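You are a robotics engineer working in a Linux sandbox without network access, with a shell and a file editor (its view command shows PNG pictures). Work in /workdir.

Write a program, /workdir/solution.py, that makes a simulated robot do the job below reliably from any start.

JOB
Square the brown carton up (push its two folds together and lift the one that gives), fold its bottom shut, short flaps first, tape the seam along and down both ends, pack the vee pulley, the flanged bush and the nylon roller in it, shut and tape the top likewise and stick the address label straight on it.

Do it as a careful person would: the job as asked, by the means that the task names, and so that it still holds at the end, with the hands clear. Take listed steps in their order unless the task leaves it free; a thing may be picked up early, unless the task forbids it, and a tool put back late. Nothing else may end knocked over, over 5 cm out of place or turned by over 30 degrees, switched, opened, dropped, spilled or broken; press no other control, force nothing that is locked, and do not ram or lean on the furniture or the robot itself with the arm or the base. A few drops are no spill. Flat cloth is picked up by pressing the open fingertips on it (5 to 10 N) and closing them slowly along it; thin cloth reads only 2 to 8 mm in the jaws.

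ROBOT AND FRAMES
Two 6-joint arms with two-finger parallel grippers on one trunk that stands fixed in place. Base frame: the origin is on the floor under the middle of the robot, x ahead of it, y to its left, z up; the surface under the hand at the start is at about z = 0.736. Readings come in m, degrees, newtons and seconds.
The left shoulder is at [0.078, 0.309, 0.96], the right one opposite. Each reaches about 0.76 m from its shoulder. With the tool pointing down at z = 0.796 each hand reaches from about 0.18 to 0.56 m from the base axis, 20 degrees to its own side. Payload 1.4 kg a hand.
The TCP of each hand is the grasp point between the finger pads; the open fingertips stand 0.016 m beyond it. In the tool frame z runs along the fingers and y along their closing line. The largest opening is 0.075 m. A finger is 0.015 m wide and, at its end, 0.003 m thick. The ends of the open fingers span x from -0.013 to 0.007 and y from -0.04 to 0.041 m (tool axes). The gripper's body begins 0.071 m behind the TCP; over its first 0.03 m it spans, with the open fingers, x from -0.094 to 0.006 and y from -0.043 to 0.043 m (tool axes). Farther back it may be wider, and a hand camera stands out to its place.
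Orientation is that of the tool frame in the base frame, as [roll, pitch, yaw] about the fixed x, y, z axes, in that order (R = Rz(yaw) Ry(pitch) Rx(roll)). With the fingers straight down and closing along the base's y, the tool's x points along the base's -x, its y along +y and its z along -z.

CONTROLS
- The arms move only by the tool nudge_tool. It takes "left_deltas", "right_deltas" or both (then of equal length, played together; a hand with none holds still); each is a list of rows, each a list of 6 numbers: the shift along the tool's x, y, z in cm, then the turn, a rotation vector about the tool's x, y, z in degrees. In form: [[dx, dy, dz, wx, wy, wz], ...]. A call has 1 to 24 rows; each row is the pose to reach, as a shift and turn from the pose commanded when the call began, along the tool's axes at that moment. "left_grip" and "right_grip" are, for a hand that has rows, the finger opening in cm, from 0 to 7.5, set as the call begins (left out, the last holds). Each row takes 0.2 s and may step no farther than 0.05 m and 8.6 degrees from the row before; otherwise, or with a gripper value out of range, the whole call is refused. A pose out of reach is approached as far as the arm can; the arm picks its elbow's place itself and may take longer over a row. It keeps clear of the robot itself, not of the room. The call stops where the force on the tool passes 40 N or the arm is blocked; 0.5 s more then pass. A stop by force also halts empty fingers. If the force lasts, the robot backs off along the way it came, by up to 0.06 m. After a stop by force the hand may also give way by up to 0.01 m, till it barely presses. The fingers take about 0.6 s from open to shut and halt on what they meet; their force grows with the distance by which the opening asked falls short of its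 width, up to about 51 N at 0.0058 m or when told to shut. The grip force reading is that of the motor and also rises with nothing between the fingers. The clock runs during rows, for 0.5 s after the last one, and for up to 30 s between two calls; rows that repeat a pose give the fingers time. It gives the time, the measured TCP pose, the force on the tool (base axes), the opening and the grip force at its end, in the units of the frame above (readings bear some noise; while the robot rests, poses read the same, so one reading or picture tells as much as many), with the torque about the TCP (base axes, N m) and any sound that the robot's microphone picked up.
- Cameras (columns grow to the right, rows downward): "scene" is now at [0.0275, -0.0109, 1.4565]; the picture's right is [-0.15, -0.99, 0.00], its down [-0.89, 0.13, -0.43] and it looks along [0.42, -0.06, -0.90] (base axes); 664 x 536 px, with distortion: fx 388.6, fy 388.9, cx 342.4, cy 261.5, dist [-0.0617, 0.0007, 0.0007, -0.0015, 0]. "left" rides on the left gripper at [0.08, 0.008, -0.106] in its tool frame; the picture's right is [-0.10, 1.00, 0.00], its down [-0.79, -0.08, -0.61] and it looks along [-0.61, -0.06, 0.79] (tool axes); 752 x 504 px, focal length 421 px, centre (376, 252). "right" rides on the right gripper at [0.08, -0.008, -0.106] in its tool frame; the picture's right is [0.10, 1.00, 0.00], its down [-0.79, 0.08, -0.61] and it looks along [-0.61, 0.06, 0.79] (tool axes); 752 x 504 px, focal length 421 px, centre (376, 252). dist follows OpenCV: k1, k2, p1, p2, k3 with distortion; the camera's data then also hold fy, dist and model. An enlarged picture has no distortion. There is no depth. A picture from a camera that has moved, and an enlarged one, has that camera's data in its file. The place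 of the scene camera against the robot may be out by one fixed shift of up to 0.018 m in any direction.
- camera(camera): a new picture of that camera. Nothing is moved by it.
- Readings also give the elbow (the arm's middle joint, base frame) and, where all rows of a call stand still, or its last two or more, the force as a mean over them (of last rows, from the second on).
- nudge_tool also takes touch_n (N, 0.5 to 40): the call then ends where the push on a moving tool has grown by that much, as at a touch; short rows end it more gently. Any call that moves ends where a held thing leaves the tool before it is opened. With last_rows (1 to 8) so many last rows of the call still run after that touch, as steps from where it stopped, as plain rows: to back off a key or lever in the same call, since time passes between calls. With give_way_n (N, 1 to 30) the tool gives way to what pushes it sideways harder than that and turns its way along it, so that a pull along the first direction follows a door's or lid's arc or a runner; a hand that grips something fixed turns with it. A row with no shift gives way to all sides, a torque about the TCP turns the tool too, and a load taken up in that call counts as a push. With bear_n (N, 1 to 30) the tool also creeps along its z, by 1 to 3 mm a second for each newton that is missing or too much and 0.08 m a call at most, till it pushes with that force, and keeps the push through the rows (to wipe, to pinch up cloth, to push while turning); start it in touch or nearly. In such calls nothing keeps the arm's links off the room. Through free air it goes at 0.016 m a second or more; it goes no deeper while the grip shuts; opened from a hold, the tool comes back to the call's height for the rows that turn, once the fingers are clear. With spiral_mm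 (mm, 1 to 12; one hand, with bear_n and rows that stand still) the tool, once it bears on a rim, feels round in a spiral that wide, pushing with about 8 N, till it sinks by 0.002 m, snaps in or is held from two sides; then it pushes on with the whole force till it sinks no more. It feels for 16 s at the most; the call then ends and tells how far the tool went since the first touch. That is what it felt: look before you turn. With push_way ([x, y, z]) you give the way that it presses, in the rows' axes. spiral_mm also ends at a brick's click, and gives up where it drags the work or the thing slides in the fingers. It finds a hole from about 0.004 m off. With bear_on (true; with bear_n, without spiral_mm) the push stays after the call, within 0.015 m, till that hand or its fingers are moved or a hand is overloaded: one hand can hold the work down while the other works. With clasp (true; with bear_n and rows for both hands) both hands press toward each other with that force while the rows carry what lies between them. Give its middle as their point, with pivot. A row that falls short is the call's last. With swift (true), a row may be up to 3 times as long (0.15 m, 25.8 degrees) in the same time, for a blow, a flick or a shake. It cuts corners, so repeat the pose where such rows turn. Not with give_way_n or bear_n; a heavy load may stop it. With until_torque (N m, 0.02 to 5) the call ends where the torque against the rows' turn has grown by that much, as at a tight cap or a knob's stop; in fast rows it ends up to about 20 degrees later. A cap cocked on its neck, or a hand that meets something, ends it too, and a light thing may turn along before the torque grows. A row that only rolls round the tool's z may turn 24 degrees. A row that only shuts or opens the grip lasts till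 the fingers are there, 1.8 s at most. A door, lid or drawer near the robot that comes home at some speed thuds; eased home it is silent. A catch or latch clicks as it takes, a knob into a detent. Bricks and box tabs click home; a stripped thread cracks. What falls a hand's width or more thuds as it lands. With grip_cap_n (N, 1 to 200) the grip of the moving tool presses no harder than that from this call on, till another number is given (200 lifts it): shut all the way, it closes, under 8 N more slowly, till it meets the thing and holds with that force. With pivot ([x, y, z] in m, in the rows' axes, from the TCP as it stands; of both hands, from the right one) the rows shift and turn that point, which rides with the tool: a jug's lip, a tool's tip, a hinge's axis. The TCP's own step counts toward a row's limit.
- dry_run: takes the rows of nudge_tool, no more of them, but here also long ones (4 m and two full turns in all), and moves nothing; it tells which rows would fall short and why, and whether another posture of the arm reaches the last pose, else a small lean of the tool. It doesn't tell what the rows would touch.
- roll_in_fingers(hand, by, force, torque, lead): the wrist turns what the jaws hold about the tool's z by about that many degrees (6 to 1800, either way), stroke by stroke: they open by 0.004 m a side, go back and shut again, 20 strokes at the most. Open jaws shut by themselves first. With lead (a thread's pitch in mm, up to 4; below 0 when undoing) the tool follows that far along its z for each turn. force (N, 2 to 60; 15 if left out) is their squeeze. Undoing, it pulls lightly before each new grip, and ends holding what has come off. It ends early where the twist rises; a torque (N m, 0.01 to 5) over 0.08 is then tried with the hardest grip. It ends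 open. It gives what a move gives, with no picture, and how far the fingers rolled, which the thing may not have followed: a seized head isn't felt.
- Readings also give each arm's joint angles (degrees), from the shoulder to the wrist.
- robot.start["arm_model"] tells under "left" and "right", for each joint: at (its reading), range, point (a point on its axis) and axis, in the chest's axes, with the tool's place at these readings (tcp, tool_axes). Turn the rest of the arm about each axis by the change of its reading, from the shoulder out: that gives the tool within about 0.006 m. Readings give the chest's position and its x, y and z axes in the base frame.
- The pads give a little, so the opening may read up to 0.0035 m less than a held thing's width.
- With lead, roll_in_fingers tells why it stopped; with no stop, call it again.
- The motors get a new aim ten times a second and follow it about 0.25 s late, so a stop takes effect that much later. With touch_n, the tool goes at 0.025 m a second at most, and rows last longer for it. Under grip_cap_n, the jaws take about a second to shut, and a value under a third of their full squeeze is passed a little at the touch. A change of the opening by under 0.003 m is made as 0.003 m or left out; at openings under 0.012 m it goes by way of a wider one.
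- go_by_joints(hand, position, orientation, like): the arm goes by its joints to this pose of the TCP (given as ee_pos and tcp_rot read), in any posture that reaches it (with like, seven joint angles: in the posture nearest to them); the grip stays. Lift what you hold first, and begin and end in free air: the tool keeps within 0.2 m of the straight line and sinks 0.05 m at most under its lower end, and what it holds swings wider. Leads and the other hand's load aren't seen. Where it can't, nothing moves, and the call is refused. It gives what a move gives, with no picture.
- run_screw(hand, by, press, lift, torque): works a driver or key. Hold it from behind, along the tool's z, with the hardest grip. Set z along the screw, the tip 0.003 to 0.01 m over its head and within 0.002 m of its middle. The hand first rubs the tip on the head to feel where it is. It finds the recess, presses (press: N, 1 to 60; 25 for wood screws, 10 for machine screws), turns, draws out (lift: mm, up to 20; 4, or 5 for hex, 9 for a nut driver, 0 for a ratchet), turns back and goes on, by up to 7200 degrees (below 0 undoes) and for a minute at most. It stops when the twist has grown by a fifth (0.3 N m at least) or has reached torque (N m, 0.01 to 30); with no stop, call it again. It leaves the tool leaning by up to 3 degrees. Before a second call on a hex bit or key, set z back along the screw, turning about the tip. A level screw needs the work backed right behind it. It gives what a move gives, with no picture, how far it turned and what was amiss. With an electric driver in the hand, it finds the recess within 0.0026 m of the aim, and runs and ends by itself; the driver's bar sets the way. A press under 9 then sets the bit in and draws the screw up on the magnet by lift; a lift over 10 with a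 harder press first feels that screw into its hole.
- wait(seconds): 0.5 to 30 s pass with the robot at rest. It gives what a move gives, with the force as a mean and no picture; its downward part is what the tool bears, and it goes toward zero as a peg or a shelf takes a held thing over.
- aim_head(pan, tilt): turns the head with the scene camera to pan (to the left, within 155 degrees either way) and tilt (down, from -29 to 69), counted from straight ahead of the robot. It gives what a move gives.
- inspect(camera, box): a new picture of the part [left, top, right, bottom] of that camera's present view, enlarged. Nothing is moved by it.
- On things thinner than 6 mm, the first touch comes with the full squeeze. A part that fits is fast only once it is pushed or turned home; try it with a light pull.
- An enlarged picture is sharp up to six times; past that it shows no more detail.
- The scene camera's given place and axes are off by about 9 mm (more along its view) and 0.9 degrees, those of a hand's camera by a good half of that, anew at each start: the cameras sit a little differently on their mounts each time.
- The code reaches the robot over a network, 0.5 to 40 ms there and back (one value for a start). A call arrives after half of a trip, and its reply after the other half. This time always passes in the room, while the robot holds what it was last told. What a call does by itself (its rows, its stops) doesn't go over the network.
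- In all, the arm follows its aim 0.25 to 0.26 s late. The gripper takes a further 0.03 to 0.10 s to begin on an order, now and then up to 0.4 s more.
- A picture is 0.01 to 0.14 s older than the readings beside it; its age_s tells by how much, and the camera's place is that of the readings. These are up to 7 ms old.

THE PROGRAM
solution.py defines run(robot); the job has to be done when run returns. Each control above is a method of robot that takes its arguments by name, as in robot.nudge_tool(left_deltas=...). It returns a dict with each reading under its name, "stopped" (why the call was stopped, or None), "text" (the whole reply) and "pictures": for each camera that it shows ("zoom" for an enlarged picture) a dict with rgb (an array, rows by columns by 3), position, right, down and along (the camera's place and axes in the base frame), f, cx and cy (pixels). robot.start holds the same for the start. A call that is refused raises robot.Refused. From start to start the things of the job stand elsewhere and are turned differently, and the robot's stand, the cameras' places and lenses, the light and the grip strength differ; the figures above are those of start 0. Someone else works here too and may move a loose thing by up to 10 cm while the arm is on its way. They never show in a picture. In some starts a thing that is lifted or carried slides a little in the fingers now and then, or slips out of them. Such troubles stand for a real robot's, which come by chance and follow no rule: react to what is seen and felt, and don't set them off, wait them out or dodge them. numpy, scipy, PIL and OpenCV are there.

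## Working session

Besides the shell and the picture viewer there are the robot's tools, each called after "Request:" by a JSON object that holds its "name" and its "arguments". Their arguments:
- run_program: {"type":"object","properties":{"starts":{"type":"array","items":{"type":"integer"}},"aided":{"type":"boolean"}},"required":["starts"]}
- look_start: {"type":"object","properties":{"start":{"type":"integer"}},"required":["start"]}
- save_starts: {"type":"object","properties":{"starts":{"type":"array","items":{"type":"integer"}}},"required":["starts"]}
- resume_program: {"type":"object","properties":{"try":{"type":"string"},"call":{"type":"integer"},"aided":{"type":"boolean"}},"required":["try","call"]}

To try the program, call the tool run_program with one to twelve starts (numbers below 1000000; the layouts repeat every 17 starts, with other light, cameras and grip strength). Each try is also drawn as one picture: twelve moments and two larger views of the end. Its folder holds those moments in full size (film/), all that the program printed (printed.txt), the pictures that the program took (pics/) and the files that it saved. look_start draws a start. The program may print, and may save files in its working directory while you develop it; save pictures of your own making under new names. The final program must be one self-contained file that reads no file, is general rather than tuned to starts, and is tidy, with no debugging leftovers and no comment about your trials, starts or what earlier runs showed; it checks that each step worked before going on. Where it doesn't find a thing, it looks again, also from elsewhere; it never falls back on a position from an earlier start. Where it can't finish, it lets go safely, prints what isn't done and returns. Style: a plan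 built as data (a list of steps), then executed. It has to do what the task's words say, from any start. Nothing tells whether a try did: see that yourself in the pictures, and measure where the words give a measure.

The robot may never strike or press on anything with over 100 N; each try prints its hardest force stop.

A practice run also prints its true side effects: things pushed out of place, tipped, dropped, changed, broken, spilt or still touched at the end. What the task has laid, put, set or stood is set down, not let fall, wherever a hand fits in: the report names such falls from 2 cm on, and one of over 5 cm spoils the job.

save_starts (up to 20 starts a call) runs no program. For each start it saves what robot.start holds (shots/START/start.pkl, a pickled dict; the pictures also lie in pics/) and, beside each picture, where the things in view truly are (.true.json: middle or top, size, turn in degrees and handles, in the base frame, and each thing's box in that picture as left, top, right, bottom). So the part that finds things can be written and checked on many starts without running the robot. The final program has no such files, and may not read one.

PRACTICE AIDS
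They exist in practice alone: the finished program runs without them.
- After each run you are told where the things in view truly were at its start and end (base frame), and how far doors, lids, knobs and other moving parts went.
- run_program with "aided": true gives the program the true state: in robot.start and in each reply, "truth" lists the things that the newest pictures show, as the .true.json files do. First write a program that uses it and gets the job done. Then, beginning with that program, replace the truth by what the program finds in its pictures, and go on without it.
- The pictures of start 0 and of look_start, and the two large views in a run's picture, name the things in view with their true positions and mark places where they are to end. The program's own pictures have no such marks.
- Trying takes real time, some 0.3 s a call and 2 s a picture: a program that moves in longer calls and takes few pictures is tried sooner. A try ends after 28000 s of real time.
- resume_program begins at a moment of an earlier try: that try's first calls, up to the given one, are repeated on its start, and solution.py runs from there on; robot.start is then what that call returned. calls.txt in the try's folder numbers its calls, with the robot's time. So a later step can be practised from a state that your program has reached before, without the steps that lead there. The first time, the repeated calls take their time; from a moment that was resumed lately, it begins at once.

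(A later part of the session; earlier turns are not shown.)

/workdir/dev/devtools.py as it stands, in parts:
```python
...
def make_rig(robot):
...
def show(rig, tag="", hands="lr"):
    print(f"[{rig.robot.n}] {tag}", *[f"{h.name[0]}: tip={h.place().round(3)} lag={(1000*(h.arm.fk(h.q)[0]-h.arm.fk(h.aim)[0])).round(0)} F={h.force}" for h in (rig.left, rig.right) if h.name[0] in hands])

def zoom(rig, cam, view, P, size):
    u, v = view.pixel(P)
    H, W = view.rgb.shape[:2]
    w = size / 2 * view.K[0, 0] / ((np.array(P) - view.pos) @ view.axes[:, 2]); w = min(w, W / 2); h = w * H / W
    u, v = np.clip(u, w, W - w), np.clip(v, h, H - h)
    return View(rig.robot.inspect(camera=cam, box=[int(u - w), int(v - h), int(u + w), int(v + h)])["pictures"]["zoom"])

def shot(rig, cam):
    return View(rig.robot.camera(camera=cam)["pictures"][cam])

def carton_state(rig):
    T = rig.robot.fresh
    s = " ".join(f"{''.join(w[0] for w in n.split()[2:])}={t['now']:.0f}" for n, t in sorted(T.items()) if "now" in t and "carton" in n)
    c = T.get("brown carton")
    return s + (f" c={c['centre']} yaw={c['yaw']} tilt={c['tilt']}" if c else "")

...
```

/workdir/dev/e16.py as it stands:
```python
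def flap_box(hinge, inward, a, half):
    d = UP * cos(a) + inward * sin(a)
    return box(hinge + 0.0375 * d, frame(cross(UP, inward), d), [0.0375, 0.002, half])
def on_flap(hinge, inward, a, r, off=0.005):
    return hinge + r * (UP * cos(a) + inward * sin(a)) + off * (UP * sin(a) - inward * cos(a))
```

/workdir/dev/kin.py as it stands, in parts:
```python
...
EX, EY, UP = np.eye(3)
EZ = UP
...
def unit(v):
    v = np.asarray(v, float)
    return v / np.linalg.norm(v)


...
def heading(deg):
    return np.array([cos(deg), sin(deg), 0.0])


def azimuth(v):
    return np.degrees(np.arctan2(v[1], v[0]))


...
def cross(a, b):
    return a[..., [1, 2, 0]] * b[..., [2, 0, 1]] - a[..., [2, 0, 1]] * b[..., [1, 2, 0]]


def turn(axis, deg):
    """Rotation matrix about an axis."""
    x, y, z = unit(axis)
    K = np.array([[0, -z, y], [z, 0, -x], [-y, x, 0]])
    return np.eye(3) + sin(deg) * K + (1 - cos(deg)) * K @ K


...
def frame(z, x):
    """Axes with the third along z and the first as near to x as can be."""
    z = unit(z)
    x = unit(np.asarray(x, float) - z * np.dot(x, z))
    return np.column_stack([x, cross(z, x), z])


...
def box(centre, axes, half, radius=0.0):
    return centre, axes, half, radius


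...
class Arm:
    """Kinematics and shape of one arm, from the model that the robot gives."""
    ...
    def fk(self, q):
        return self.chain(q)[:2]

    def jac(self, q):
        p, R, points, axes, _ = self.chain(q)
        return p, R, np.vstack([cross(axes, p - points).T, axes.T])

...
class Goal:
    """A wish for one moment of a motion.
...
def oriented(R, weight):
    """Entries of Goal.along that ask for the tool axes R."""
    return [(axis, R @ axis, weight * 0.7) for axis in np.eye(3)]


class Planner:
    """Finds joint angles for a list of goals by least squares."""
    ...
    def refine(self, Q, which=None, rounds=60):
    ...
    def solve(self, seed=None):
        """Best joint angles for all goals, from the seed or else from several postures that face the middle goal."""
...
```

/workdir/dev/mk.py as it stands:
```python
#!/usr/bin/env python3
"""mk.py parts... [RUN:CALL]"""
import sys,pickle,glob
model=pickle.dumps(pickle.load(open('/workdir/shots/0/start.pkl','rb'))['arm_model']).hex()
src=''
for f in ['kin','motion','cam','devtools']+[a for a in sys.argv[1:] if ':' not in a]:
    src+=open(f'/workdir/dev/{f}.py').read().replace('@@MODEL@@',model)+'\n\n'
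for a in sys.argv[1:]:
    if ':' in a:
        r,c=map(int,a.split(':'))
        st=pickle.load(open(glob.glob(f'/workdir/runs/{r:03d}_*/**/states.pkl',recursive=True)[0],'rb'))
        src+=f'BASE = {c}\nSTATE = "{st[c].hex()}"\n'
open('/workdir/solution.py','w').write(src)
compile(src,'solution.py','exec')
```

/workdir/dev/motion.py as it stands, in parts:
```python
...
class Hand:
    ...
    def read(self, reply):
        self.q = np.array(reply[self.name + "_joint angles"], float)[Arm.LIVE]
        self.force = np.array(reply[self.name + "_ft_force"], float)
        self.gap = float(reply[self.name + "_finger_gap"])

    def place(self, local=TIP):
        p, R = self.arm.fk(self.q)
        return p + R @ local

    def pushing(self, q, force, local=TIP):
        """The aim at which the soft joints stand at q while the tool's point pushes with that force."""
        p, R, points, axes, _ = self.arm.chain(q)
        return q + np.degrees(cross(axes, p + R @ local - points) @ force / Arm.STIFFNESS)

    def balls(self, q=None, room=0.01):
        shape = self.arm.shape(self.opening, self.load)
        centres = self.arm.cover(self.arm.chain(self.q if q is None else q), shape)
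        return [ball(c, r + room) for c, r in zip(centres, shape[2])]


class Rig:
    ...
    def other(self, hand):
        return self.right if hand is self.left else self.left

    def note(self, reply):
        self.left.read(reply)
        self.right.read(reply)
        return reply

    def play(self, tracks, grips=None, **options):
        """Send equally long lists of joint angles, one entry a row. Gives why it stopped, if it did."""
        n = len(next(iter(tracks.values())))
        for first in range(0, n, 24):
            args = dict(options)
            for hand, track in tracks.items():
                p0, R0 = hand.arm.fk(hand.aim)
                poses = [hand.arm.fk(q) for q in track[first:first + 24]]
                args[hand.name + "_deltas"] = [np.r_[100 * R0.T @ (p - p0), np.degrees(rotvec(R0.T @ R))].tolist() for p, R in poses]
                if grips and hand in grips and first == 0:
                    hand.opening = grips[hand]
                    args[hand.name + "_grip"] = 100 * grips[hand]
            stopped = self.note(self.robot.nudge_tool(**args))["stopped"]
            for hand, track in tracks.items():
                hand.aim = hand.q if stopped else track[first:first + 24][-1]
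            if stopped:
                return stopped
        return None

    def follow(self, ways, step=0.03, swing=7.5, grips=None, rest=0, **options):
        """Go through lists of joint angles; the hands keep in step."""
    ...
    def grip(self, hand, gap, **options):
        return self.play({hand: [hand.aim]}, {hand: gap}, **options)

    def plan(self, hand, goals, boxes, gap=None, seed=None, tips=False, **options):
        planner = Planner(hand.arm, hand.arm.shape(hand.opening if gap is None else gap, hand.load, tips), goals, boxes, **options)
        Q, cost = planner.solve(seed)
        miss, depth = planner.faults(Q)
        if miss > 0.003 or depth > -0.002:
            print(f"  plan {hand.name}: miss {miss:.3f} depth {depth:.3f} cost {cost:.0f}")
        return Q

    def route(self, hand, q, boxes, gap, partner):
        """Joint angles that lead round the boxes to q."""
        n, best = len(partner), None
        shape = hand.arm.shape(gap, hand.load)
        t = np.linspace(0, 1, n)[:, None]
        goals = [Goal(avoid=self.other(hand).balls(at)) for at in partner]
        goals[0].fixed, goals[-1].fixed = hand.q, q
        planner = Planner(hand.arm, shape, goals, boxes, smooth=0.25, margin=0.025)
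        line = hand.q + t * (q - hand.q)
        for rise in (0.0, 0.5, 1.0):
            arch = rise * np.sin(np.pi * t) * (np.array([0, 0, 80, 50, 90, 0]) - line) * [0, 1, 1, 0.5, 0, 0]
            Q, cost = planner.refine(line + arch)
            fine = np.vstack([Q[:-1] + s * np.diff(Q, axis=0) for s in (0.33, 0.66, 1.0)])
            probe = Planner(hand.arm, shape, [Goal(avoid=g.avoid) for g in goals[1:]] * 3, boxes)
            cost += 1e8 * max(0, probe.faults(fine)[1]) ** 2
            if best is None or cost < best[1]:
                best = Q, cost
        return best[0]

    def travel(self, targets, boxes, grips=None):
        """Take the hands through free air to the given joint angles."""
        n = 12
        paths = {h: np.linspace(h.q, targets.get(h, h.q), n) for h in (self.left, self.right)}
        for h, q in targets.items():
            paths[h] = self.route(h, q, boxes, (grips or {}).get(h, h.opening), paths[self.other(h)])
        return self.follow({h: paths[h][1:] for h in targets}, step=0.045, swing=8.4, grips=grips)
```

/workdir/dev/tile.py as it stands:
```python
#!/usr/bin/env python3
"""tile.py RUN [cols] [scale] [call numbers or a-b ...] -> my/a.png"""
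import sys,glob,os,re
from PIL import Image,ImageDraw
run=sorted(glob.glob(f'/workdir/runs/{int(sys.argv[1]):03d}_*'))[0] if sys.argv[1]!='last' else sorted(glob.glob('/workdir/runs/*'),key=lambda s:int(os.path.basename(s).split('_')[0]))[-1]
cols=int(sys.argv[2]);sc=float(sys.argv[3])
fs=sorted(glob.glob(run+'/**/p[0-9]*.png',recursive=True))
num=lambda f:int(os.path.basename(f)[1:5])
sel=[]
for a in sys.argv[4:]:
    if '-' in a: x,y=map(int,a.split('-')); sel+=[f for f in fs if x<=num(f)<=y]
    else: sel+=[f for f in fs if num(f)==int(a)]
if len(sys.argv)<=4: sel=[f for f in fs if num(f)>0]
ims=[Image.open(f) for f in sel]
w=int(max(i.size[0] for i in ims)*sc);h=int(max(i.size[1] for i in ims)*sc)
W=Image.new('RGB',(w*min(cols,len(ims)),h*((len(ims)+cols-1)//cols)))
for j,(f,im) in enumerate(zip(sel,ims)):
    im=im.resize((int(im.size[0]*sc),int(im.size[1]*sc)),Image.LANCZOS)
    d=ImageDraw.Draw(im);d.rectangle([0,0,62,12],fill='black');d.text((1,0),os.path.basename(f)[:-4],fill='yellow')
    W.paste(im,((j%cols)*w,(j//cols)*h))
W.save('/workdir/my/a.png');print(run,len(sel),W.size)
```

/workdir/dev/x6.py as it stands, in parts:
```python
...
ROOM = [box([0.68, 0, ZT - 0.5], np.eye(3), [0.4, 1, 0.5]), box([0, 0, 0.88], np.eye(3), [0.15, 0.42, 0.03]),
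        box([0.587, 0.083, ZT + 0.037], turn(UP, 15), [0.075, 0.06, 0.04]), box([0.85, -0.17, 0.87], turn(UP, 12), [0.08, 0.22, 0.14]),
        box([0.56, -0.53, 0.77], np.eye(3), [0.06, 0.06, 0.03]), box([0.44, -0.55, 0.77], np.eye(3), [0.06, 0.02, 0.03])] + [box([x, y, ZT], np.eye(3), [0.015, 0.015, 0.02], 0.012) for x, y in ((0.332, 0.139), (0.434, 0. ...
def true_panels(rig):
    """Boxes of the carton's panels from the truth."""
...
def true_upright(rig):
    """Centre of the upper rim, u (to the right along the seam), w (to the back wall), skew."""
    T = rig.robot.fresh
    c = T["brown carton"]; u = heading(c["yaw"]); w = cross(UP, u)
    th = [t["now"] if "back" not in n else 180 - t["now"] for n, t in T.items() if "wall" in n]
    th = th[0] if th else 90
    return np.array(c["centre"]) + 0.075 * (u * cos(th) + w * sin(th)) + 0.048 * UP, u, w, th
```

Request:
{"name": "resume_program", "arguments": {"try": "019_start6", "call": 40, "aided": true}}

```text
start 6: the program ran to its end; ended at 129 s after 12 calls; force stops 0; side effects: none; picture: runs/020_start6/film.png
truly, at the start (base frame, m): brown carton middle [0.444, -0.187, 0.744], turned -96.0 degrees; vee pulley middle [0.332, 0.139, 0.756], turned -128.0 degrees; brown carton inside top [0.403, -0.182, 0.82], turned -96.0 degrees; flanged bush middle [0.434, 0.184, 0.757], turned 146.0 degrees; nylon roller middle [0.451, 0.069, 0.758], turned -34.0 degrees; address label middle [0.555, 0.074, 0.817], turned -75.0 degrees; top nut middle [0.378, 0.557, 0.749], turned 94.0 degrees; brown carton left bottom flap middle [0.366, -0.148, 0.75], turned to 0.0 degrees (shut 90.0, open 0.0); brown carton front bottom flap middle [0.359, -0.178, 0.744], turned to 0.0 degrees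 (shut 90.0, open 0.0); die spring middle [0.485, 0.524, 0.767], turned -86.0 degrees; brown carton left wall middle [0.448, -0.157, 0.75], turned to 2.0 degrees (shut 90.0, open 0.0); brown carton back bottom flap middle [0.343, -0.327, 0.753], turned to 0.0 degrees (shut 90.0, open 0.0); brown carton back wall middle [0.429, -0.336, 0.753], turned to 178.0 degrees (shut 90.0, open 0.0); strip guide middle [0.343, 0.71, 0.747], turned -80.0 degrees; backing plate middle [0.468, 0.643, 0.752], turned -89.0 degrees; brown carton left top flap middle [0.53, -0.165, 0.75], turned to 0.0 degrees (shut 90.0, open 0.0)
truly, at the end (base frame, m): brown carton middle [0.392, -0.193, 0.866], turned 8.0 degrees; vee pulley middle [0.332, 0.139, 0.756], turned -128.0 degrees; brown carton inside top [0.382, -0.117, 0.908], turned 8.0 degrees; flanged bush middle [0.434, 0.184, 0.757], turned 146.0 degrees; nylon roller middle [0.451, 0.069, 0.758], turned -34.0 degrees; address label middle [0.555, 0.075, 0.817], turned -75.0 degrees; brown carton left bottom flap middle [0.34, -0.152, 0.948], turned to 1.0 degrees (shut 90.0, open 0.0); brown carton right bottom flap middle [0.55, -0.126, 0.948], turned to 1.4 degrees (shut 90.0, open 0.0); brown carton front bottom flap middle [0.392, -0.193, 0.952], turned to 0.9 degrees (shut 90.0, open 0.0); brown carton left wall middle [0.34, -0.151, 0.866], turned to 36.5 degrees (shut 90.0, open 0.0); brown carton right wall middle [0.551, -0.126, 0.866], turned to 36.5 degrees (shut 90.0, open 0.0); brown carton back bottom flap middle [0.499, -0.082, 0.952], turned to -3.9 degrees (shut 90.0, open 0.0); brown carton back wall middle [0.499, -0.085, 0.866], turned to 143.5 degrees (shut 90.0, open 0.0); brown carton left top flap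 middle [0.34, -0.151, 0.783], turned to -0.7 degrees (shut 90.0, open 0.0); brown carton right top flap middle [0.55, -0.126, 0.783], turned to 1.1 degrees (shut 90.0, open 0.0); brown carton front top flap middle [0.392, -0.194, 0.78], turned to -1.0 degrees (shut 90.0, open 0.0)
truly, parts that move: brown carton left bottom flap turns from 90 (shut) to 0 (open) degrees: 0 at the start, 0 to 3 on the way, 1 at the end; brown carton front bottom flap turns from 90 (shut) to 0 (open) degrees: 0 at the start, -0.5 to 0.9 on the way, 0.9 at the end; brown carton left wall turns from 90 (shut) to 0 (open) degrees: 2 at the start, 2 to 88.5 on the way, 36.5 at the end; brown carton back bottom flap turns from 90 (shut) to 0 (open) degrees: 0 at the start, -3.9 to 1.5 on the way, -3.9 at the end; brown carton back wall turns from 90 (shut) to 0 (open) degrees: 178 at the start, 91.5 to 178 on the way, 143.5 at the end; brown carton left top flap turns from 90 (shut) to 0 (open) degrees: 0 at the start, -2.1 to 0 on the way, -0.7 at the end; brown carton right bottom flap turns from 90 (shut) to 0 (open) degrees: -0 at the start, -0 to 3.9 on the way, 1.4 at the end; brown carton right wall turns from 90 (shut) to 0 (open) degrees: 37.2 at the start, 29.9 to 88.5 on the way, 36.5 at the end
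  plan right: miss 0.009 depth 0.045 cost 94479
[43] ready l: tip=[ 0.327 -0.044  0.945] lag=[-4.  5.  0.] F=[-2.3  3.7 -1.2] r: tip=[ 0.53  -0.25   0.954] lag=[1. 2. 2.] F=[2.7 0.  0.8]
      bbf=-4 btf=-0 bw=120 fbf=0 lbf=-0 ltf=-1 lw=60 rbf=1 rtf=1 rw=60 c=[0.36, -0.171, 0.866] yaw=-41.0 tilt=90
[44] 35 l: tip=[ 0.356 -0.087  0.954] lag=[-9. 12.  0.] F=[-3.2  3.5 -1.2] r: tip=[ 0.504 -0.21   0.957] lag=[ 7. -6.  1.] F=[-0.7 -0.4 -0.7]
      bbf=-4 btf=-0 bw=138 fbf=-0 lbf=3 ltf=-1 lw=42 rbf=4 rtf=1 rw=42 c=[0.348, -0.172, 0.866] yaw=-29.0 tilt=90
[46] 85 l: tip=[ 0.371 -0.111  0.923] lag=[-8.  8.  4.] F=[-1.   2.3  0.9] r: tip=[ 0.489 -0.187  0.931] lag=[ 5. -3.  9.] F=[-2.3 -1.7  0.5]
      bbf=-4 btf=-0 bw=148 fbf=0 lbf=2 ltf=-1 lw=32 rbf=1 rtf=1 rw=32 c=[0.366, -0.191, 0.866] yaw=-2.0 tilt=90
[48] back l: tip=[ 0.339 -0.062  0.953] lag=[-2.  2. -4.] F=[ 1.9 -1.9  0.8] r: tip=[ 0.518 -0.235  0.956] lag=[-2.  1. -4.] F=[0.2 0.7 0. ]
      bbf=-4 btf=-0 bw=145 fbf=0 lbf=1 ltf=-1 lw=35 rbf=1 rtf=1 rw=35 c=[0.372, -0.197, 0.866] yaw=0.0 tilt=90
[49] deep l: tip=[ 0.364 -0.102  0.874] lag=[-5.  2.  4.] F=[-1.7  1.4  0.4] r: tip=[ 0.476 -0.195  0.883] lag=[ 3. -2.  8.] F=[-0.3 -0.4  2. ]
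      bbf=-4 bw=145 fbf=1 ftf=-1 lbf=1 ltf=-1 lw=35 rbf=1 rtf=1 rw=35 c=[0.376, -0.187, 0.866] yaw=3.0 tilt=90
[51] back l: tip=[ 0.338 -0.058  0.952] lag=[-3.  5. -5.] F=[-0.7  0.7 -1.2] r: tip=[ 0.518 -0.235  0.955] lag=[-2.  2. -5.] F=[-0.1  0.2  0. ]
      bbf=-4 bw=144 fbf=1 ftf=-1 lbf=1 ltf=-1 lw=36 rbf=1 rtf=1 rw=36 c=[0.392, -0.193, 0.866] yaw=8.0 tilt=90
```

```bash
cd /workdir && dev/tile.py last 2 0.7 42-99
```

```text
/workdir/runs/020_start6 4 (928, 750)
```

View /workdir/my/a.png

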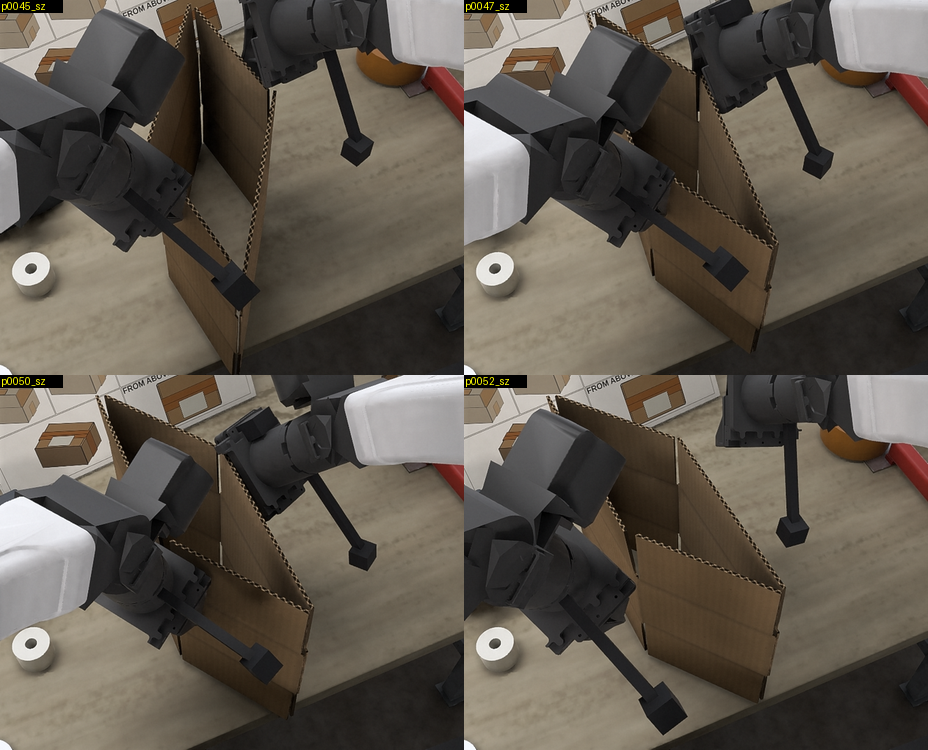

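```bash
cd /workdir
python3 - <<'EOF'
s=open('/workdir/dev/motion.py').read()
s=s.replace('''            stopped = self.note(self.robot.nudge_tool(**args))["stopped"]
            for hand, track in tracks.items():
                hand.aim = hand.q if stopped else track[first:first + 24][-1]
            if stopped:
                return stopped
        return None
''','''            reply = self.note(self.robot.nudge_tool(**args))
            for hand, track in tracks.items():
                hand.aim = hand.q if reply["stopped"] else track[first:first + 24][-1]
                if not reply["stopped"] and any(key.startswith(hand.name + " hand out of reach") for key in reply):
                    self.settle(hand)
            if reply["stopped"]:
                return reply["stopped"]
        return None

    def settle(self, hand):
        """Make the arm's present pose its aim."""
        hand.aim = np.clip(hand.q, *(hand.arm.range + [2, -2]).T)
        p, R = hand.arm.fk(hand.aim)
        try:
            self.note(self.robot.go_by_joints(hand=hand.name, position=p.tolist(), like=np.insert(hand.aim, 2, 0).tolist(),
                                              orientation=Rot.from_matrix(R).as_euler("xyz", degrees=True).tolist()))
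        except self.robot.Refused:
            pass
''')
s=s.replace('''    def route(self''','''    def plan_both(self, goals, boxes, seeds=None, **options):
        """Plan equally long lists of goals for the two hands, which keep off each other."""
        ways = {h: self.plan(h, goals[h], boxes, seed=(seeds or {}).get(h), **options) for h in goals}
        for room in (0.0, 0.02, 0.025):
            for hand in goals:
                others = [self.other(hand).balls(q, room) for q in ways[self.other(hand)]]
                wary = [Goal(g.point, g.along, g.across, g.avoid + balls, g.local, g.weight) for g, balls in zip(goals[hand], others)]
                shape = hand.arm.shape(options.get("gap", hand.opening), hand.load, False)
                share = 0.5 if room < 0.025 else 1.0
                ways[hand] += share * (Planner(hand.arm, shape, wary, boxes).refine(ways[hand])[0] - ways[hand])
        return ways

    def route(self''')
s=s.replace("def balls(self, q=None, room=0.01)","def balls(self, q=None, room=0.015)")
open('/workdir/dev/motion.py','w').write(s)
EOF
cat > dev/e17.py <<'EOF'
def main(robot):
    rig = make_rig(robot); L, R = rig.left, rig.right
    rig.settle(L)
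    sv = shot(rig, "scene")
    def st(tag, pic=True):
        show(rig, tag); print("     ", carton_state(rig))
        if pic: zoom(rig, "scene", sv, [0.42, -0.17, 0.87], 0.5)
    c, u, w, th = true_upright(rig)
    panels = true_panels(rig)
    def hold(h, c, az, th, up=0.0):
        u = heading(az); e = heading(az + th); n = h.side * cross(e, UP)
        z = unit(-UP + 0.25 * e + 0.15 * n)
        return Goal(c - h.side * 0.105 * u + (0.06 + up) * UP - 0.008 * n, oriented(frame(z, -e), 0.5), local=np.zeros(3))
    c1 = np.array([0.44, -0.17, c[2]]); az = azimuth(u)
    stages = [(c, az, th, 0.045), (c, az, th), (c + 0.015 * UP, az, th + 10), (c1 + 0.015 * UP, -80, 110), (c1 + 0.015 * UP, -100, 155), (c1 + 0.015 * UP, -90, 100), (c1, -90, 92), (c1, -90, 92, 0.045)]
    Q = rig.plan_both({h: [hold(h, *s) for s in stages] for h in (L, R)}, ROOM, gap=0.05)
    for h in Q: print(Q[h].round(0).tolist())
    rig.follow({R: rig.plan(R, [Goal(R.place() + 0.04 * UP, oriented(R.arm.fk(R.q)[1], 0.1))], ROOM, seed=R.q)})
    rig.travel({h: Q[h][0] for h in (R, L)}, ROOM + panels, grips={L: 0.06, R: 0.06}); st("ready", False)
    rig.follow({h: Q[h][1:2] for h in Q}, step=0.015); st("down", False)
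    rig.follow({h: Q[h][1:2] for h in Q}, grips={L: 0, R: 0}); st("pinched")
    rig.follow({h: Q[h][2:5] for h in Q}, step=0.015); st("twisted")
    rig.note(robot.wait(seconds=3))
    rig.follow({h: Q[h][5:7] for h in Q}, step=0.015); st("square", False)
    rig.follow({R: Q[R][6:7]}, grips={R: 0.04}); rig.follow({R: Q[R][7:]}); st("right off")
    c, u, w, th = true_upright(rig)
    body = [box(c - 0.05 * UP + s * 0.075 * w, frame(UP, u), [0.105, 0.002, 0.125]) for s in (1, -1)] + [box(c - 0.09 * UP + s * 0.105 * u, frame(UP, u), [0.002, 0.075, 0.085]) for s in (1, -1)]
    angles = [-40, -15, 10, 35, 60, 85, 105, 125]
    n = -u; hinge = c - 0.105 * n - 0.004 * UP
    P = rig.plan(R, [Goal(on_flap(hinge, n, a, 0.055), [(EZ, unit(1.0 * n + 0.3 * EX - UP), 0.1)], avoid=[flap_box(hinge, n, max(a, 0), 0.07)] + L.balls(room=0.025)) for a in angles], ROOM + body, gap=0)
    print(P.round(0).tolist())
    rig.travel({R: P[0]}, ROOM + true_panels(rig), grips={R: 0})
    rig.follow({R: P[1:4]}, step=0.01); st(35, False)
    rig.follow({R: P[4:6]}, step=0.01); st(85)
    rig.follow({R: P[4:0:-1]}, step=0.012); st("back", False)
    rig.follow({R: [R.pushing(q, -3 * UP * (a > 60)) for q, a in zip(P[2:], angles[2:])]}, step=0.01); st("deep")
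    rig.follow({R: P[6:0:-1]}, step=0.012); st("back")
EOF
dev/mk.py x6 e16 e17 19:40
```

```text
(no output)
```

Request:
{"name": "resume_program", "arguments": {"try": "019_start6", "call": 40, "aided": true}}

```text
start 6: the program ran to its end; ended at 145 s after 23 calls; force stops 0; side effects: pk carton left bottom is still touched; picture: runs/021_start6/film.png
truly, at the start (base frame, m): brown carton middle [0.444, -0.187, 0.744], turned -96.0 degrees; vee pulley middle [0.332, 0.139, 0.756], turned -128.0 degrees; brown carton inside top [0.403, -0.182, 0.82], turned -96.0 degrees; flanged bush middle [0.434, 0.184, 0.757], turned 146.0 degrees; nylon roller middle [0.451, 0.069, 0.758], turned -34.0 degrees; address label middle [0.555, 0.074, 0.817], turned -75.0 degrees; top nut middle [0.378, 0.557, 0.749], turned 94.0 degrees; brown carton left bottom flap middle [0.366, -0.148, 0.75], turned to 0.0 degrees (shut 90.0, open 0.0); brown carton front bottom flap middle [0.359, -0.178, 0.744], turned to 0.0 degrees (shut 90.0, open 0.0); die spring middle [0.485, 0.524, 0.767], turned -86.0 degrees; brown carton left wall middle [0.448, -0.157, 0.75], turned to 2.0 degrees (shut 90.0, open 0.0); brown carton back bottom flap middle [0.343, -0.327, 0.753], turned to 0.0 degrees (shut 90.0, open 0.0); brown carton back wall middle [0.429, -0.336, 0.753], turned to 178.0 degrees (shut 90.0, open 0.0); strip guide middle [0.343, 0.71, 0.747], turned -80.0 degrees; backing plate middle [0.468, 0.643, 0.752], turned -89.0 degrees; brown carton left top flap middle [0.53, -0.165, 0.75], turned to 0.0 degrees (shut 90.0, open 0.0)
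truly, at the end (base frame, m): brown carton middle [0.418, -0.181, 0.879], turned -67.0 degrees; vee pulley middle [0.332, 0.139, 0.756], turned -128.0 degrees; brown carton inside top [0.487, -0.146, 0.921], turned -67.0 degrees; flanged bush middle [0.434, 0.184, 0.757], turned 146.0 degrees; nylon roller middle [0.451, 0.069, 0.758], turned -34.0 degrees; address label middle [0.555, 0.075, 0.817], turned -75.0 degrees; brown carton left bottom flap middle [0.449, -0.063, 0.948], turned to -4.8 degrees (shut 90.0, open 0.0); brown carton right bottom flap middle [0.531, -0.262, 0.979], turned to -1.1 degrees (shut 90.0, open 0.0); brown carton right wall middle [0.536, -0.272, 0.897], turned to 71.0 degrees (shut 90.0, open 0.0); brown carton left wall middle [0.454, -0.077, 0.867], turned to 71.0 degrees (shut 90.0, open 0.0); brown carton front bottom flap middle [0.415, -0.17, 0.965], turned to 1.5 degrees (shut 90.0, open 0.0); brown carton back bottom flap middle [0.569, -0.156, 0.971], turned to -3.8 degrees (shut 90.0, open 0.0); brown carton right top flap middle [0.54, -0.282, 0.816], turned to 1.1 degrees (shut 90.0, open 0.0); brown carton back wall middle [0.571, -0.168, 0.886], turned to 109.0 degrees (shut 90.0, open 0.0); brown carton left top flap middle [0.458, -0.088, 0.786], turned to -0.7 degrees (shut 90.0, open 0.0); brown carton front top flap middle [0.423, -0.193, 0.794], turned to 0.3 degrees (shut 90.0, open 0.0)
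truly, parts that move: brown carton left bottom flap turns from 90 (shut) to 0 (open) degrees: 0 at the start, -12 to 0 on the way, -4.8 at the end; brown carton front bottom flap turns from 90 (shut) to 0 (open) degrees: 0 at the start, -1.2 to 1.6 on the way, 1.5 at the end; brown carton left wall turns from 90 (shut) to 0 (open) degrees: 2 at the start, 2 to 135 on the way, 71 at the end; brown carton back bottom flap turns from 90 (shut) to 0 (open) degrees: 0 at the start, -3.8 to 0 on the way, -3.8 at the end; brown carton back wall turns from 90 (shut) to 0 (open) degrees: 178 at the start, 45 to 178 on the way, 109 at the end; brown carton left top flap turns from 90 (shut) to 0 (open) degrees: 0 at the start, -0.7 to 0 on the way, -0.7 at the end; brown carton right bottom flap turns from 90 (shut) to 0 (open) degrees: -0 at the start, -6.7 to 4.5 on the way, -1.1 at the end; brown carton right wall turns from 90 (shut) to 0 (open) degrees: 62.1 at the start, 57 to 135 on the way, 71 at the end
0 bw=118 fbf=0 ftf=1 lbf=-10 ltf=-1 lw=62 rtf=1 rw=62 c=[0.364, -0.181, 0.866] yaw=-40.0 tilt=90
[48] twisted l: tip=[ 0.427 -0.056  0.966] lag=[-29.   6.  -9.] F=[-8.5  3.2 -3.9] r: tip=[ 0.448 -0.282  0.971] lag=[18. -7. -5.] F=[8.7 1.8 1. ]
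      bbf=-4 bw=45 fbf=0 ftf=1 lbf=-12 ltf=-1 lw=135 rbf=-7 rtf=1 rw=135 c=[0.388, -0.231, 0.871] yaw=-88.0 tilt=89
[51] square l: tip=[ 0.428 -0.053  0.967] lag=[-15.   6.   7.] F=[ 2.6 -1.3  6.8] r: tip=[ 0.457 -0.289  0.966] lag=[13. -8.  5.] F=[ 3.1 -1.2  1.6]
      bbf=-4 bw=93 fbf=0 ftf=1 lbf=-12 ltf=-1 lw=87 rbf=-5 rtf=1 rw=87 c=[0.37, -0.183, 0.866] yaw=-84.0 tilt=89
[53] right off l: tip=[ 0.429 -0.053  0.967] lag=[-14.   6.   7.] F=[ 1.5 -0.8  4.8] r: tip=[ 0.442 -0.285  1.007] lag=[-2. -4.  1.] F=[-5.  -0.1 -3.8]
      bbf=-4 bw=93 fbf=0 ftf=1 lbf=-12 ltf=-1 lw=87 rbf=-1 rtf=1 rw=87 c=[0.37, -0.183, 0.866] yaw=-84.0 tilt=89
[[-17.0, 28.0, 78.0, 79.0, 45.0, -104.0], [-14.0, 25.0, 79.0, 77.0, 45.0, -102.0], [-11.0, 23.0, 83.0, 74.0, 45.0, -100.0], [-8.0, 20.0, 88.0, 69.0, 45.0, -97.0], [-5.0, 19.0, 92.0, 62.0, 45.0, -94.0], [-4.0, 20.0, 97.0, 56.0, 45.0, -92.0], [-3.0, 21.0, 100.0, 52.0, 46.0, -89.0], [-1.0, 22.0, 101.0, 49.0, 53.0, -87.0]]
[56] 35 l: tip=[ 0.431 -0.042  0.965] lag=[-12.  17.   5.] F=[-4.   5.9  0.8] r: tip=[ 0.459 -0.271  0.954] lag=[  6. -15.  -3.] F=[ 2.  -2.6  1.1]
      bbf=-4 bw=99 fbf=0 ftf=-0 lbf=-6 ltf=-1 lw=81 rbf=4 rtf=1 rw=81 c=[0.387, -0.171, 0.873] yaw=-76.0 tilt=91
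[57] 85 l: tip=[ 0.43  -0.043  0.966] lag=[-13.  16.   6.] F=[-3.   4.7  3.7] r: tip=[ 0.474 -0.246  0.931] lag=[ 23. -16.  11.] F=[ 3.7 -3.6  3.1]
      bbf=-4 bw=118 fbf=-0 ftf=-1 lbf=-8 ltf=-1 lw=62 rbf=2 rtf=1 rw=62 c=[0.417, -0.158, 0.87] yaw=-58.0 tilt=91
[59] back l: tip=[ 0.442 -0.059  0.969] lag=[-2.  1.  8.] F=[-2.3  2.3 -0.3] r: tip=[ 0.458 -0.3    0.964] lag=[0. 2. 3.] F=[-4.5  2.7 -2.2]
      bbf=-4 bw=109 fbf=-1 ftf=0 lbf=-6 ltf=-1 lw=71 rbf=-1 rtf=1 rw=71 c=[0.419, -0.188, 0.883] yaw=-67.0 tilt=90
[60] deep l: tip=[ 0.441 -0.054  0.967] lag=[-3.  6.  6.] F=[-1.2  2.4 -0.3] r: tip=[ 0.446 -0.239  0.881] lag=[ 2. -0.  8.] F=[0.4 0.5 1.5]
      bbf=-4 bw=123 fbf=2 ftf=0 lbf=-5 ltf=-1 lw=57 rbf=-1 rtf=1 rw=57 c=[0.441, -0.169, 0.878] yaw=-53.0 tilt=92
[62] back l: tip=[ 0.441 -0.054  0.967] lag=[-3.  6.  6.] F=[-2.2  1.8 -1.2] r: tip=[ 0.457 -0.302  0.962] lag=[-1.  0.  1.] F=[-0.4  1.2 -1.2]
      bbf=-4 bw=109 fbf=2 ftf=0 lbf=-5 ltf=-1 lw=71 rbf=-1 rtf=1 rw=71 c=[0.418, -0.181, 0.879] yaw=-67.0 tilt=90
```

```bash
cd /workdir && dev/tile.py last 3 0.7 43-99; head -c 2200 runs/021*/printed.txt
```

```text
/workdir/runs/021_start6 6 (1392, 750)
[[51.0, 38.0, 45.0, 81.0, 100.0, 72.0], [51.0, 39.0, 52.0, 76.0, 101.0, 72.0], [52.0, 40.0, 48.0, 81.0, 103.0, 82.0], [44.0, 48.0, 35.0, 81.0, 101.0, 74.0], [43.0, 50.0, 32.0, 81.0, 104.0, 96.0], [41.0, 53.0, 25.0, 81.0, 95.0, 52.0], [41.0, 56.0, 23.0, 81.0, 93.0, 44.0], [41.0, 52.0, 22.0, 81.0, 93.0, 44.0]]
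[[6.0, 41.0, 40.0, 81.0, 78.0, -12.0], [6.0, 46.0, 41.0, 81.0, 78.0, -13.0], [6.0, 44.0, 41.0, 81.0, 77.0, -22.0], [-0.0, 32.0, 61.0, 79.0, 76.0, -28.0], [1.0, 25.0, 71.0, 81.0, 74.0, -52.0], [-1.0, 23.0, 75.0, 70.0, 79.0, -9.0], [-1.0, 21.0, 80.0, 65.0, 81.0, -1.0], [-1.0, 22.0, 68.0, 76.0, 81.0, -1.0]]
[44] ready l: tip=[ 0.356 -0.074  1.008] lag=[2. 1. 2.] F=[-2.5  3.7 -1.6] r: tip=[ 0.516 -0.222  1.009] lag=[-3.  1.  3.] F=[-6.8 -0.4 -3.8]
      bbf=-4 btf=-0 bw=118 fbf=0 ftf=1 lbf=-0 ltf=-1 lw=62 rtf=1 rw=62 c=[0.362, -0.177, 0.866] yaw=-41.0 tilt=90
[45] down l: tip=[ 0.353 -0.074  0.968] lag=[-0.  0.  8.] F=[ 1.8 -2.3  2. ] r: tip=[ 0.516 -0.224  0.965] lag=[-1. -1.  5.] F=[-7.2 -0.2 -3.4]
      bbf=-4 btf=-0 bw=118 fbf=0 ftf=1 lbf=-0 ltf=-1 lw=62 rtf=1 rw=62 c=[0.362, -0.177, 0.866] yaw=-41.0 tilt=90
[46] pinched l: tip=[ 0.35  -0.068  0.965] lag=[-3.  6.  5.] F=[-1.   0.3  3.2] r: tip=[ 0.52  -0.227  0.964] lag=[ 3. -4.  4.] F=[-1.1 -0.8 -0.4]
      bbf=-4 btf=-0 bw=118 fbf=0 ftf=1 lbf=-10 ltf=-1 lw=62 rtf=1 rw=62 c=[0.364, -0.181, 0.866] yaw=-40.0 tilt=90
[48] twisted l: tip=[ 0.427 -0.056  0.966] lag=[-29.   6.  -9.] F=[-8.5  3.2 -3.9] r: tip=[ 0.448 -0.282  0.971] lag=[18. -7. -5.] F=[8.7 1.8 1. ]
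      bbf=-4 bw=45 fbf=0 ftf=1 lbf=-12 ltf=-1 lw=135 rbf=-7 rtf=1 rw=135 c=[0.388, -0.231, 0.871] yaw=-88.0 tilt=89
[51] square l: tip=[ 0.428 -0.053  0.967] lag=[-15.   6.   7.] F=[ 2.6 -1.3  6.8] r: tip=[ 0.457 -0.289  0.966] lag=[13. -8.  5.] F=[ 3.1 -1.2  1.6]
      bbf=-4 bw=93 fbf=0 ftf=1 lbf=-12 ltf=-1 lw=87 rbf=-5 rtf=1 rw=87 c=[0.37, -0.183, 0.866] yaw=-84.0 tilt=89
[53] right off l: tip=[ 0.429 -0.053  0.967] lag=[-14.   6.   7.] F=[ 1.5 -0.8  4.8] r: tip=[ 0.442 -0.285  1.007] lag=[-2. -4.  1.] F=[-5.  -0.1 -3.8]
      bbf=-4 bw=93 fbf=0 ftf=1 lbf=-12 ltf=-1 lw=87 rbf=-1 rtf=1 rw=87 c=[0.37, -0.183, 0.866] yaw=-84.0 tilt=89
[[-17.0, 28.0, 78.
```

View /workdir/my/a.png

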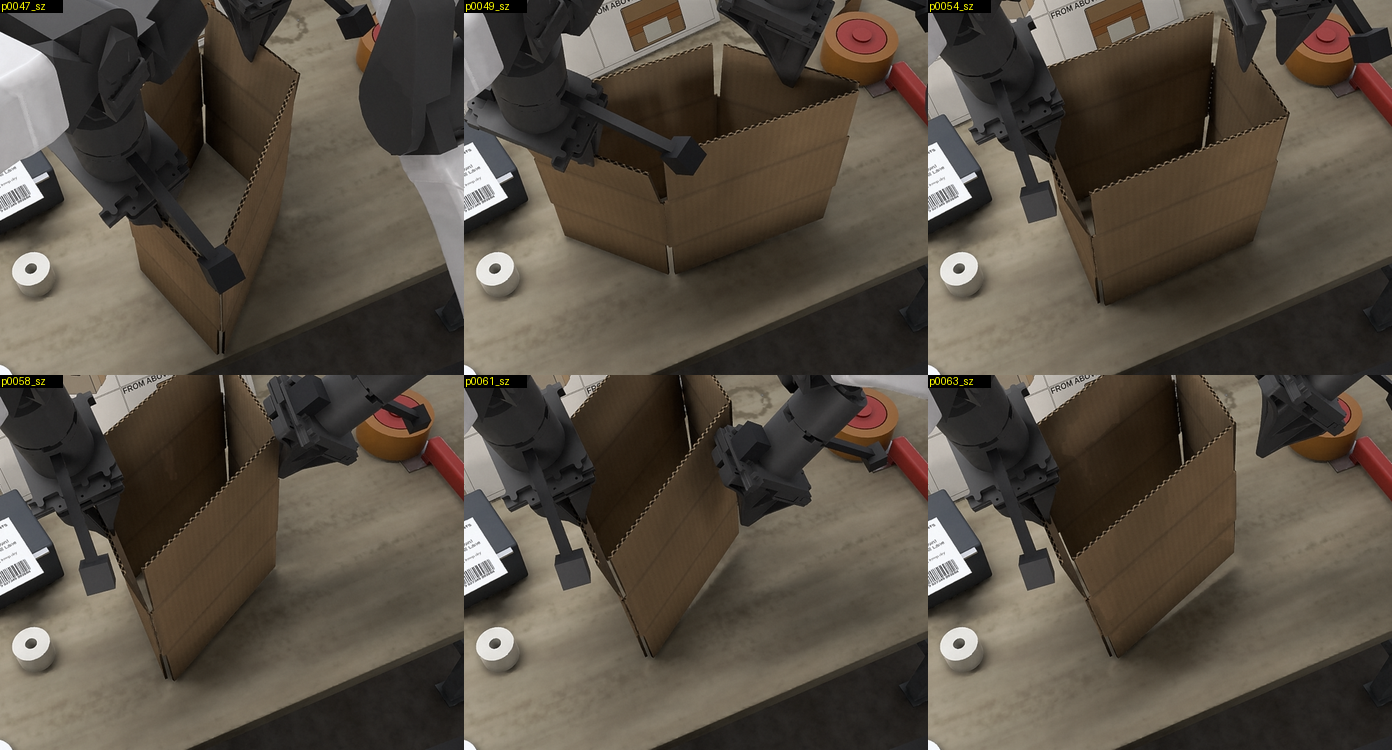

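```bash
cd /workdir
cat > dev/e18.py <<'EOF'
def wrench(h, about):
    p, R, J = h.arm.jac(h.q)
    W = np.linalg.solve(J.T, Arm.STIFFNESS * np.radians(h.aim - h.q))
    return W[:3], W[3:] + cross(p - about, W[:3])
def main(robot):
    rig = make_rig(robot); L, R = rig.left, rig.right
    sv = shot(rig, "scene")
    T = robot.fresh
    H = {h: np.array(T[f"brown carton {h.name} bottom flap"]["pivot"]) for h in (L, R)}
    ax = {h: unit(T[f"brown carton {h.name} bottom flap"]["axis"]) for h in (L, R)}
    def st(tag, pic=False):
        print(robot.n, tag, *[f"{h.name[0]}: F={wrench(h, H[h])[0].round(1)} M={wrench(h, H[h])[1] @ ax[h]:.2f}" for h in (L, R)], carton_state(rig))
        if pic: zoom(rig, "scene", sv, [0.42, -0.17, 0.87], 0.5)
    P0 = {h: h.arm.fk(h.q) for h in (L, R)}
    def q(h, a):
        Rr = turn(ax[h], a)
        return rig.plan(h, [Goal(H[h] + Rr @ (P0[h][0] - H[h]), oriented(Rr @ P0[h][1], 2), local=np.zeros(3))], ROOM, seed=h.q)[0]
    st("start")
    for l, r in ((-10, 10), (-20, 20), (-30, 30), (-40, 45), (-45, 60)):
        rig.follow({L: [L.pushing(q(L, l), -2 * UP)], R: [R.pushing(q(R, r), -5 * UP)]}, step=0.01, swing=4); st((l, r), r == 60)
    rig.grip(R, 0.075); st("open", True)
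    p, Rr = R.arm.fk(R.q)
    rig.follow({R: rig.plan(R, [Goal(p + 0.05 * Rr[:, 2] * -1 + 0.03 * UP, oriented(turn(ax[R], -30) @ Rr, 0.3), local=np.zeros(3))], ROOM, seed=R.q)}, step=0.01); st("away", True)
EOF
dev/mk.py x6 e16 e18 21:51
```

```text
(no output)
```

Request:
{"name": "resume_program", "arguments": {"try": "021_start6", "call": 51, "aided": true}}

```text
start 6: the program ran to its end; ended at 136 s after 11 calls; force stops 0; side effects: pk carton left bottom is still touched; picture: runs/022_start6/film.png
truly, at the start (base frame, m): brown carton middle [0.444, -0.187, 0.744], turned -96.0 degrees; vee pulley middle [0.332, 0.139, 0.756], turned -128.0 degrees; brown carton inside top [0.403, -0.182, 0.82], turned -96.0 degrees; flanged bush middle [0.434, 0.184, 0.757], turned 146.0 degrees; nylon roller middle [0.451, 0.069, 0.758], turned -34.0 degrees; address label middle [0.555, 0.074, 0.817], turned -75.0 degrees; top nut middle [0.378, 0.557, 0.749], turned 94.0 degrees; brown carton left bottom flap middle [0.366, -0.148, 0.75], turned to 0.0 degrees (shut 90.0, open 0.0); brown carton front bottom flap middle [0.359, -0.178, 0.744], turned to 0.0 degrees (shut 90.0, open 0.0); die spring middle [0.485, 0.524, 0.767], turned -86.0 degrees; brown carton left wall middle [0.448, -0.157, 0.75], turned to 2.0 degrees (shut 90.0, open 0.0); brown carton back bottom flap middle [0.343, -0.327, 0.753], turned to 0.0 degrees (shut 90.0, open 0.0); brown carton back wall middle [0.429, -0.336, 0.753], turned to 178.0 degrees (shut 90.0, open 0.0); strip guide middle [0.343, 0.71, 0.747], turned -80.0 degrees; backing plate middle [0.468, 0.643, 0.752], turned -89.0 degrees; brown carton left top flap middle [0.53, -0.165, 0.75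], turned to 0.0 degrees (shut 90.0, open 0.0)
truly, at the end (base frame, m): brown carton middle [0.371, -0.18, 0.869], turned -83.0 degrees; vee pulley middle [0.332, 0.139, 0.756], turned -128.0 degrees; brown carton inside top [0.446, -0.169, 0.911], turned -83.0 degrees; flanged bush middle [0.434, 0.184, 0.757], turned 146.0 degrees; nylon roller middle [0.451, 0.069, 0.758], turned -34.0 degrees; address label middle [0.555, 0.075, 0.817], turned -75.0 degrees; brown carton left bottom flap middle [0.431, -0.036, 0.932], turned to -54.7 degrees (shut 90.0, open 0.0); brown carton front bottom flap middle [0.37, -0.177, 0.955], turned to 0.3 degrees (shut 90.0, open 0.0); brown carton right bottom flap middle [0.458, -0.263, 0.951], turned to 23.8 degrees (shut 90.0, open 0.0); brown carton left wall middle [0.434, -0.068, 0.867], turned to 86.5 degrees (shut 90.0, open 0.0); brown carton back bottom flap middle [0.527, -0.166, 0.956], turned to -6.2 degrees (shut 90.0, open 0.0); brown carton right wall middle [0.461, -0.28, 0.872], turned to 86.5 degrees (shut 90.0, open 0.0); brown carton back wall middle [0.524, -0.169, 0.87], turned to 93.5 degrees (shut 90.0, open 0.0); brown carton left top flap middle [0.435, -0.07, 0.784], turned to -0.7 degrees (shut 90.0, open 0.0); brown carton front top flap middle [0.373, -0.182, 0.782], turned to 1.3 degrees (shut 90.0, open 0.0); brown carton right top flap middle [0.462, -0.282, 0.79], turned to 1.1 degrees (shut 90.0, open 0.0)
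truly, parts that move: brown carton left bottom flap turns from 90 (shut) to 0 (open) degrees: 0 at the start, -56.1 to 0 on the way, -54.7 at the end; brown carton front bottom flap turns from 90 (shut) to 0 (open) degrees: 0 at the start, 0 to 0.3 on the way, 0.3 at the end; brown carton left wall turns from 90 (shut) to 0 (open) degrees: 2 at the start, 2 to 135 on the way, 86.5 at the end; brown carton back bottom flap turns from 90 (shut) to 0 (open) degrees: 0 at the start, -6.2 to 0 on the way, -6.2 at the end; brown carton back wall turns from 90 (shut) to 0 (open) degrees: 178 at the start, 45 to 178 on the way, 93.5 at the end; brown carton left top flap turns from 90 (shut) to 0 (open) degrees: 0 at the start, -0.7 to 0 on the way, -0.7 at the end; brown carton right bottom flap turns from 90 (shut) to 0 (open) degrees: -0 at the start, -6.7 to 53.4 on the way, 23.8 at the end; brown carton right wall turns from 90 (shut) to 0 (open) degrees: 62.1 at the start, 61.8 to 135 on the way, 86.5 at the end
52 start l: F=[ -8.5   8.5 -11.3] M=-3.84 r: F=[-8.8  1.8 -5.6] M=0.08 bbf=-4 bw=93 fbf=0 ftf=1 lbf=-12 ltf=-1 lw=87 rbf=-5 rtf=1 rw=87 c=[0.37, -0.183, 0.866] yaw=-84.0 tilt=89
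53 (-10, 10) l: F=[-19.6  14.5 -12.8] M=-5.85 r: F=[-2.8  1.5 -6. ] M=0.57 bbf=-4 bw=92 fbf=0 ftf=4 lbf=-22 ltf=-1 lw=88 rbf=4 rtf=1 rw=88 c=[0.367, -0.184, 0.866] yaw=-84.0 tilt=90
54 (-20, 20) l: F=[-14.2  10.2  -8.4] M=-4.07 r: F=[ 4.   3.2 -2.2] M=0.86 bbf=-4 bw=92 fbf=0 ftf=4 lbf=-31 ltf=-1 lw=88 rbf=13 rtf=1 rw=88 c=[0.366, -0.184, 0.866] yaw=-84.0 tilt=90
55 (-30, 30) l: F=[-11.8   8.   -5.4] M=-2.87 r: F=[ 5.8  4.3 -1.5] M=1.06 bbf=-4 bw=92 fbf=0 ftf=4 lbf=-41 ltf=-1 lw=88 rbf=23 rtf=1 rw=88 c=[0.367, -0.183, 0.866] yaw=-84.0 tilt=90
56 (-40, 45) l: F=[-7.6  6.1 -2.9] M=-1.58 r: F=[ 4.4  4.  -3. ] M=1.08 bbf=-4 bw=92 fbf=0 ftf=3 lbf=-51 ltf=-1 lw=88 rbf=38 rtf=1 rw=88 c=[0.368, -0.183, 0.866] yaw=-84.0 tilt=90
57 (-45, 60) l: F=[-7.5  6.3 -2.3] M=-1.34 r: F=[ 9.   7.8 -2.2] M=1.61 bbf=-4 bw=92 fbf=0 ftf=3 lbf=-56 ltf=-1 lw=88 rbf=53 rtf=1 rw=88 c=[0.369, -0.183, 0.866] yaw=-83.0 tilt=90
59 open l: F=[-8.2  4.8 -2.4] M=-1.18 r: F=[ 3.8  3.2 -2.1] M=0.70 bbf=-6 bw=93 fbf=0 ftf=1 lbf=-55 ltf=-1 lw=87 rbf=29 rtf=1 rw=87 c=[0.373, -0.18, 0.867] yaw=-82.0 tilt=90
61 away l: F=[-8.4  4.3 -2.5] M=-1.19 r: F=[-12.4  -8.9  -5.4] M=-1.62 bbf=-6 bw=94 fbf=0 ftf=1 lbf=-55 ltf=-1 lw=86 rbf=24 rtf=1 rw=86 c=[0.371, -0.18, 0.869] yaw=-83.0 tilt=89
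```

```bash
cd /workdir && dev/tile.py last 3 0.7 53-99
```

```text
/workdir/runs/022_start6 3 (1392, 375)
```

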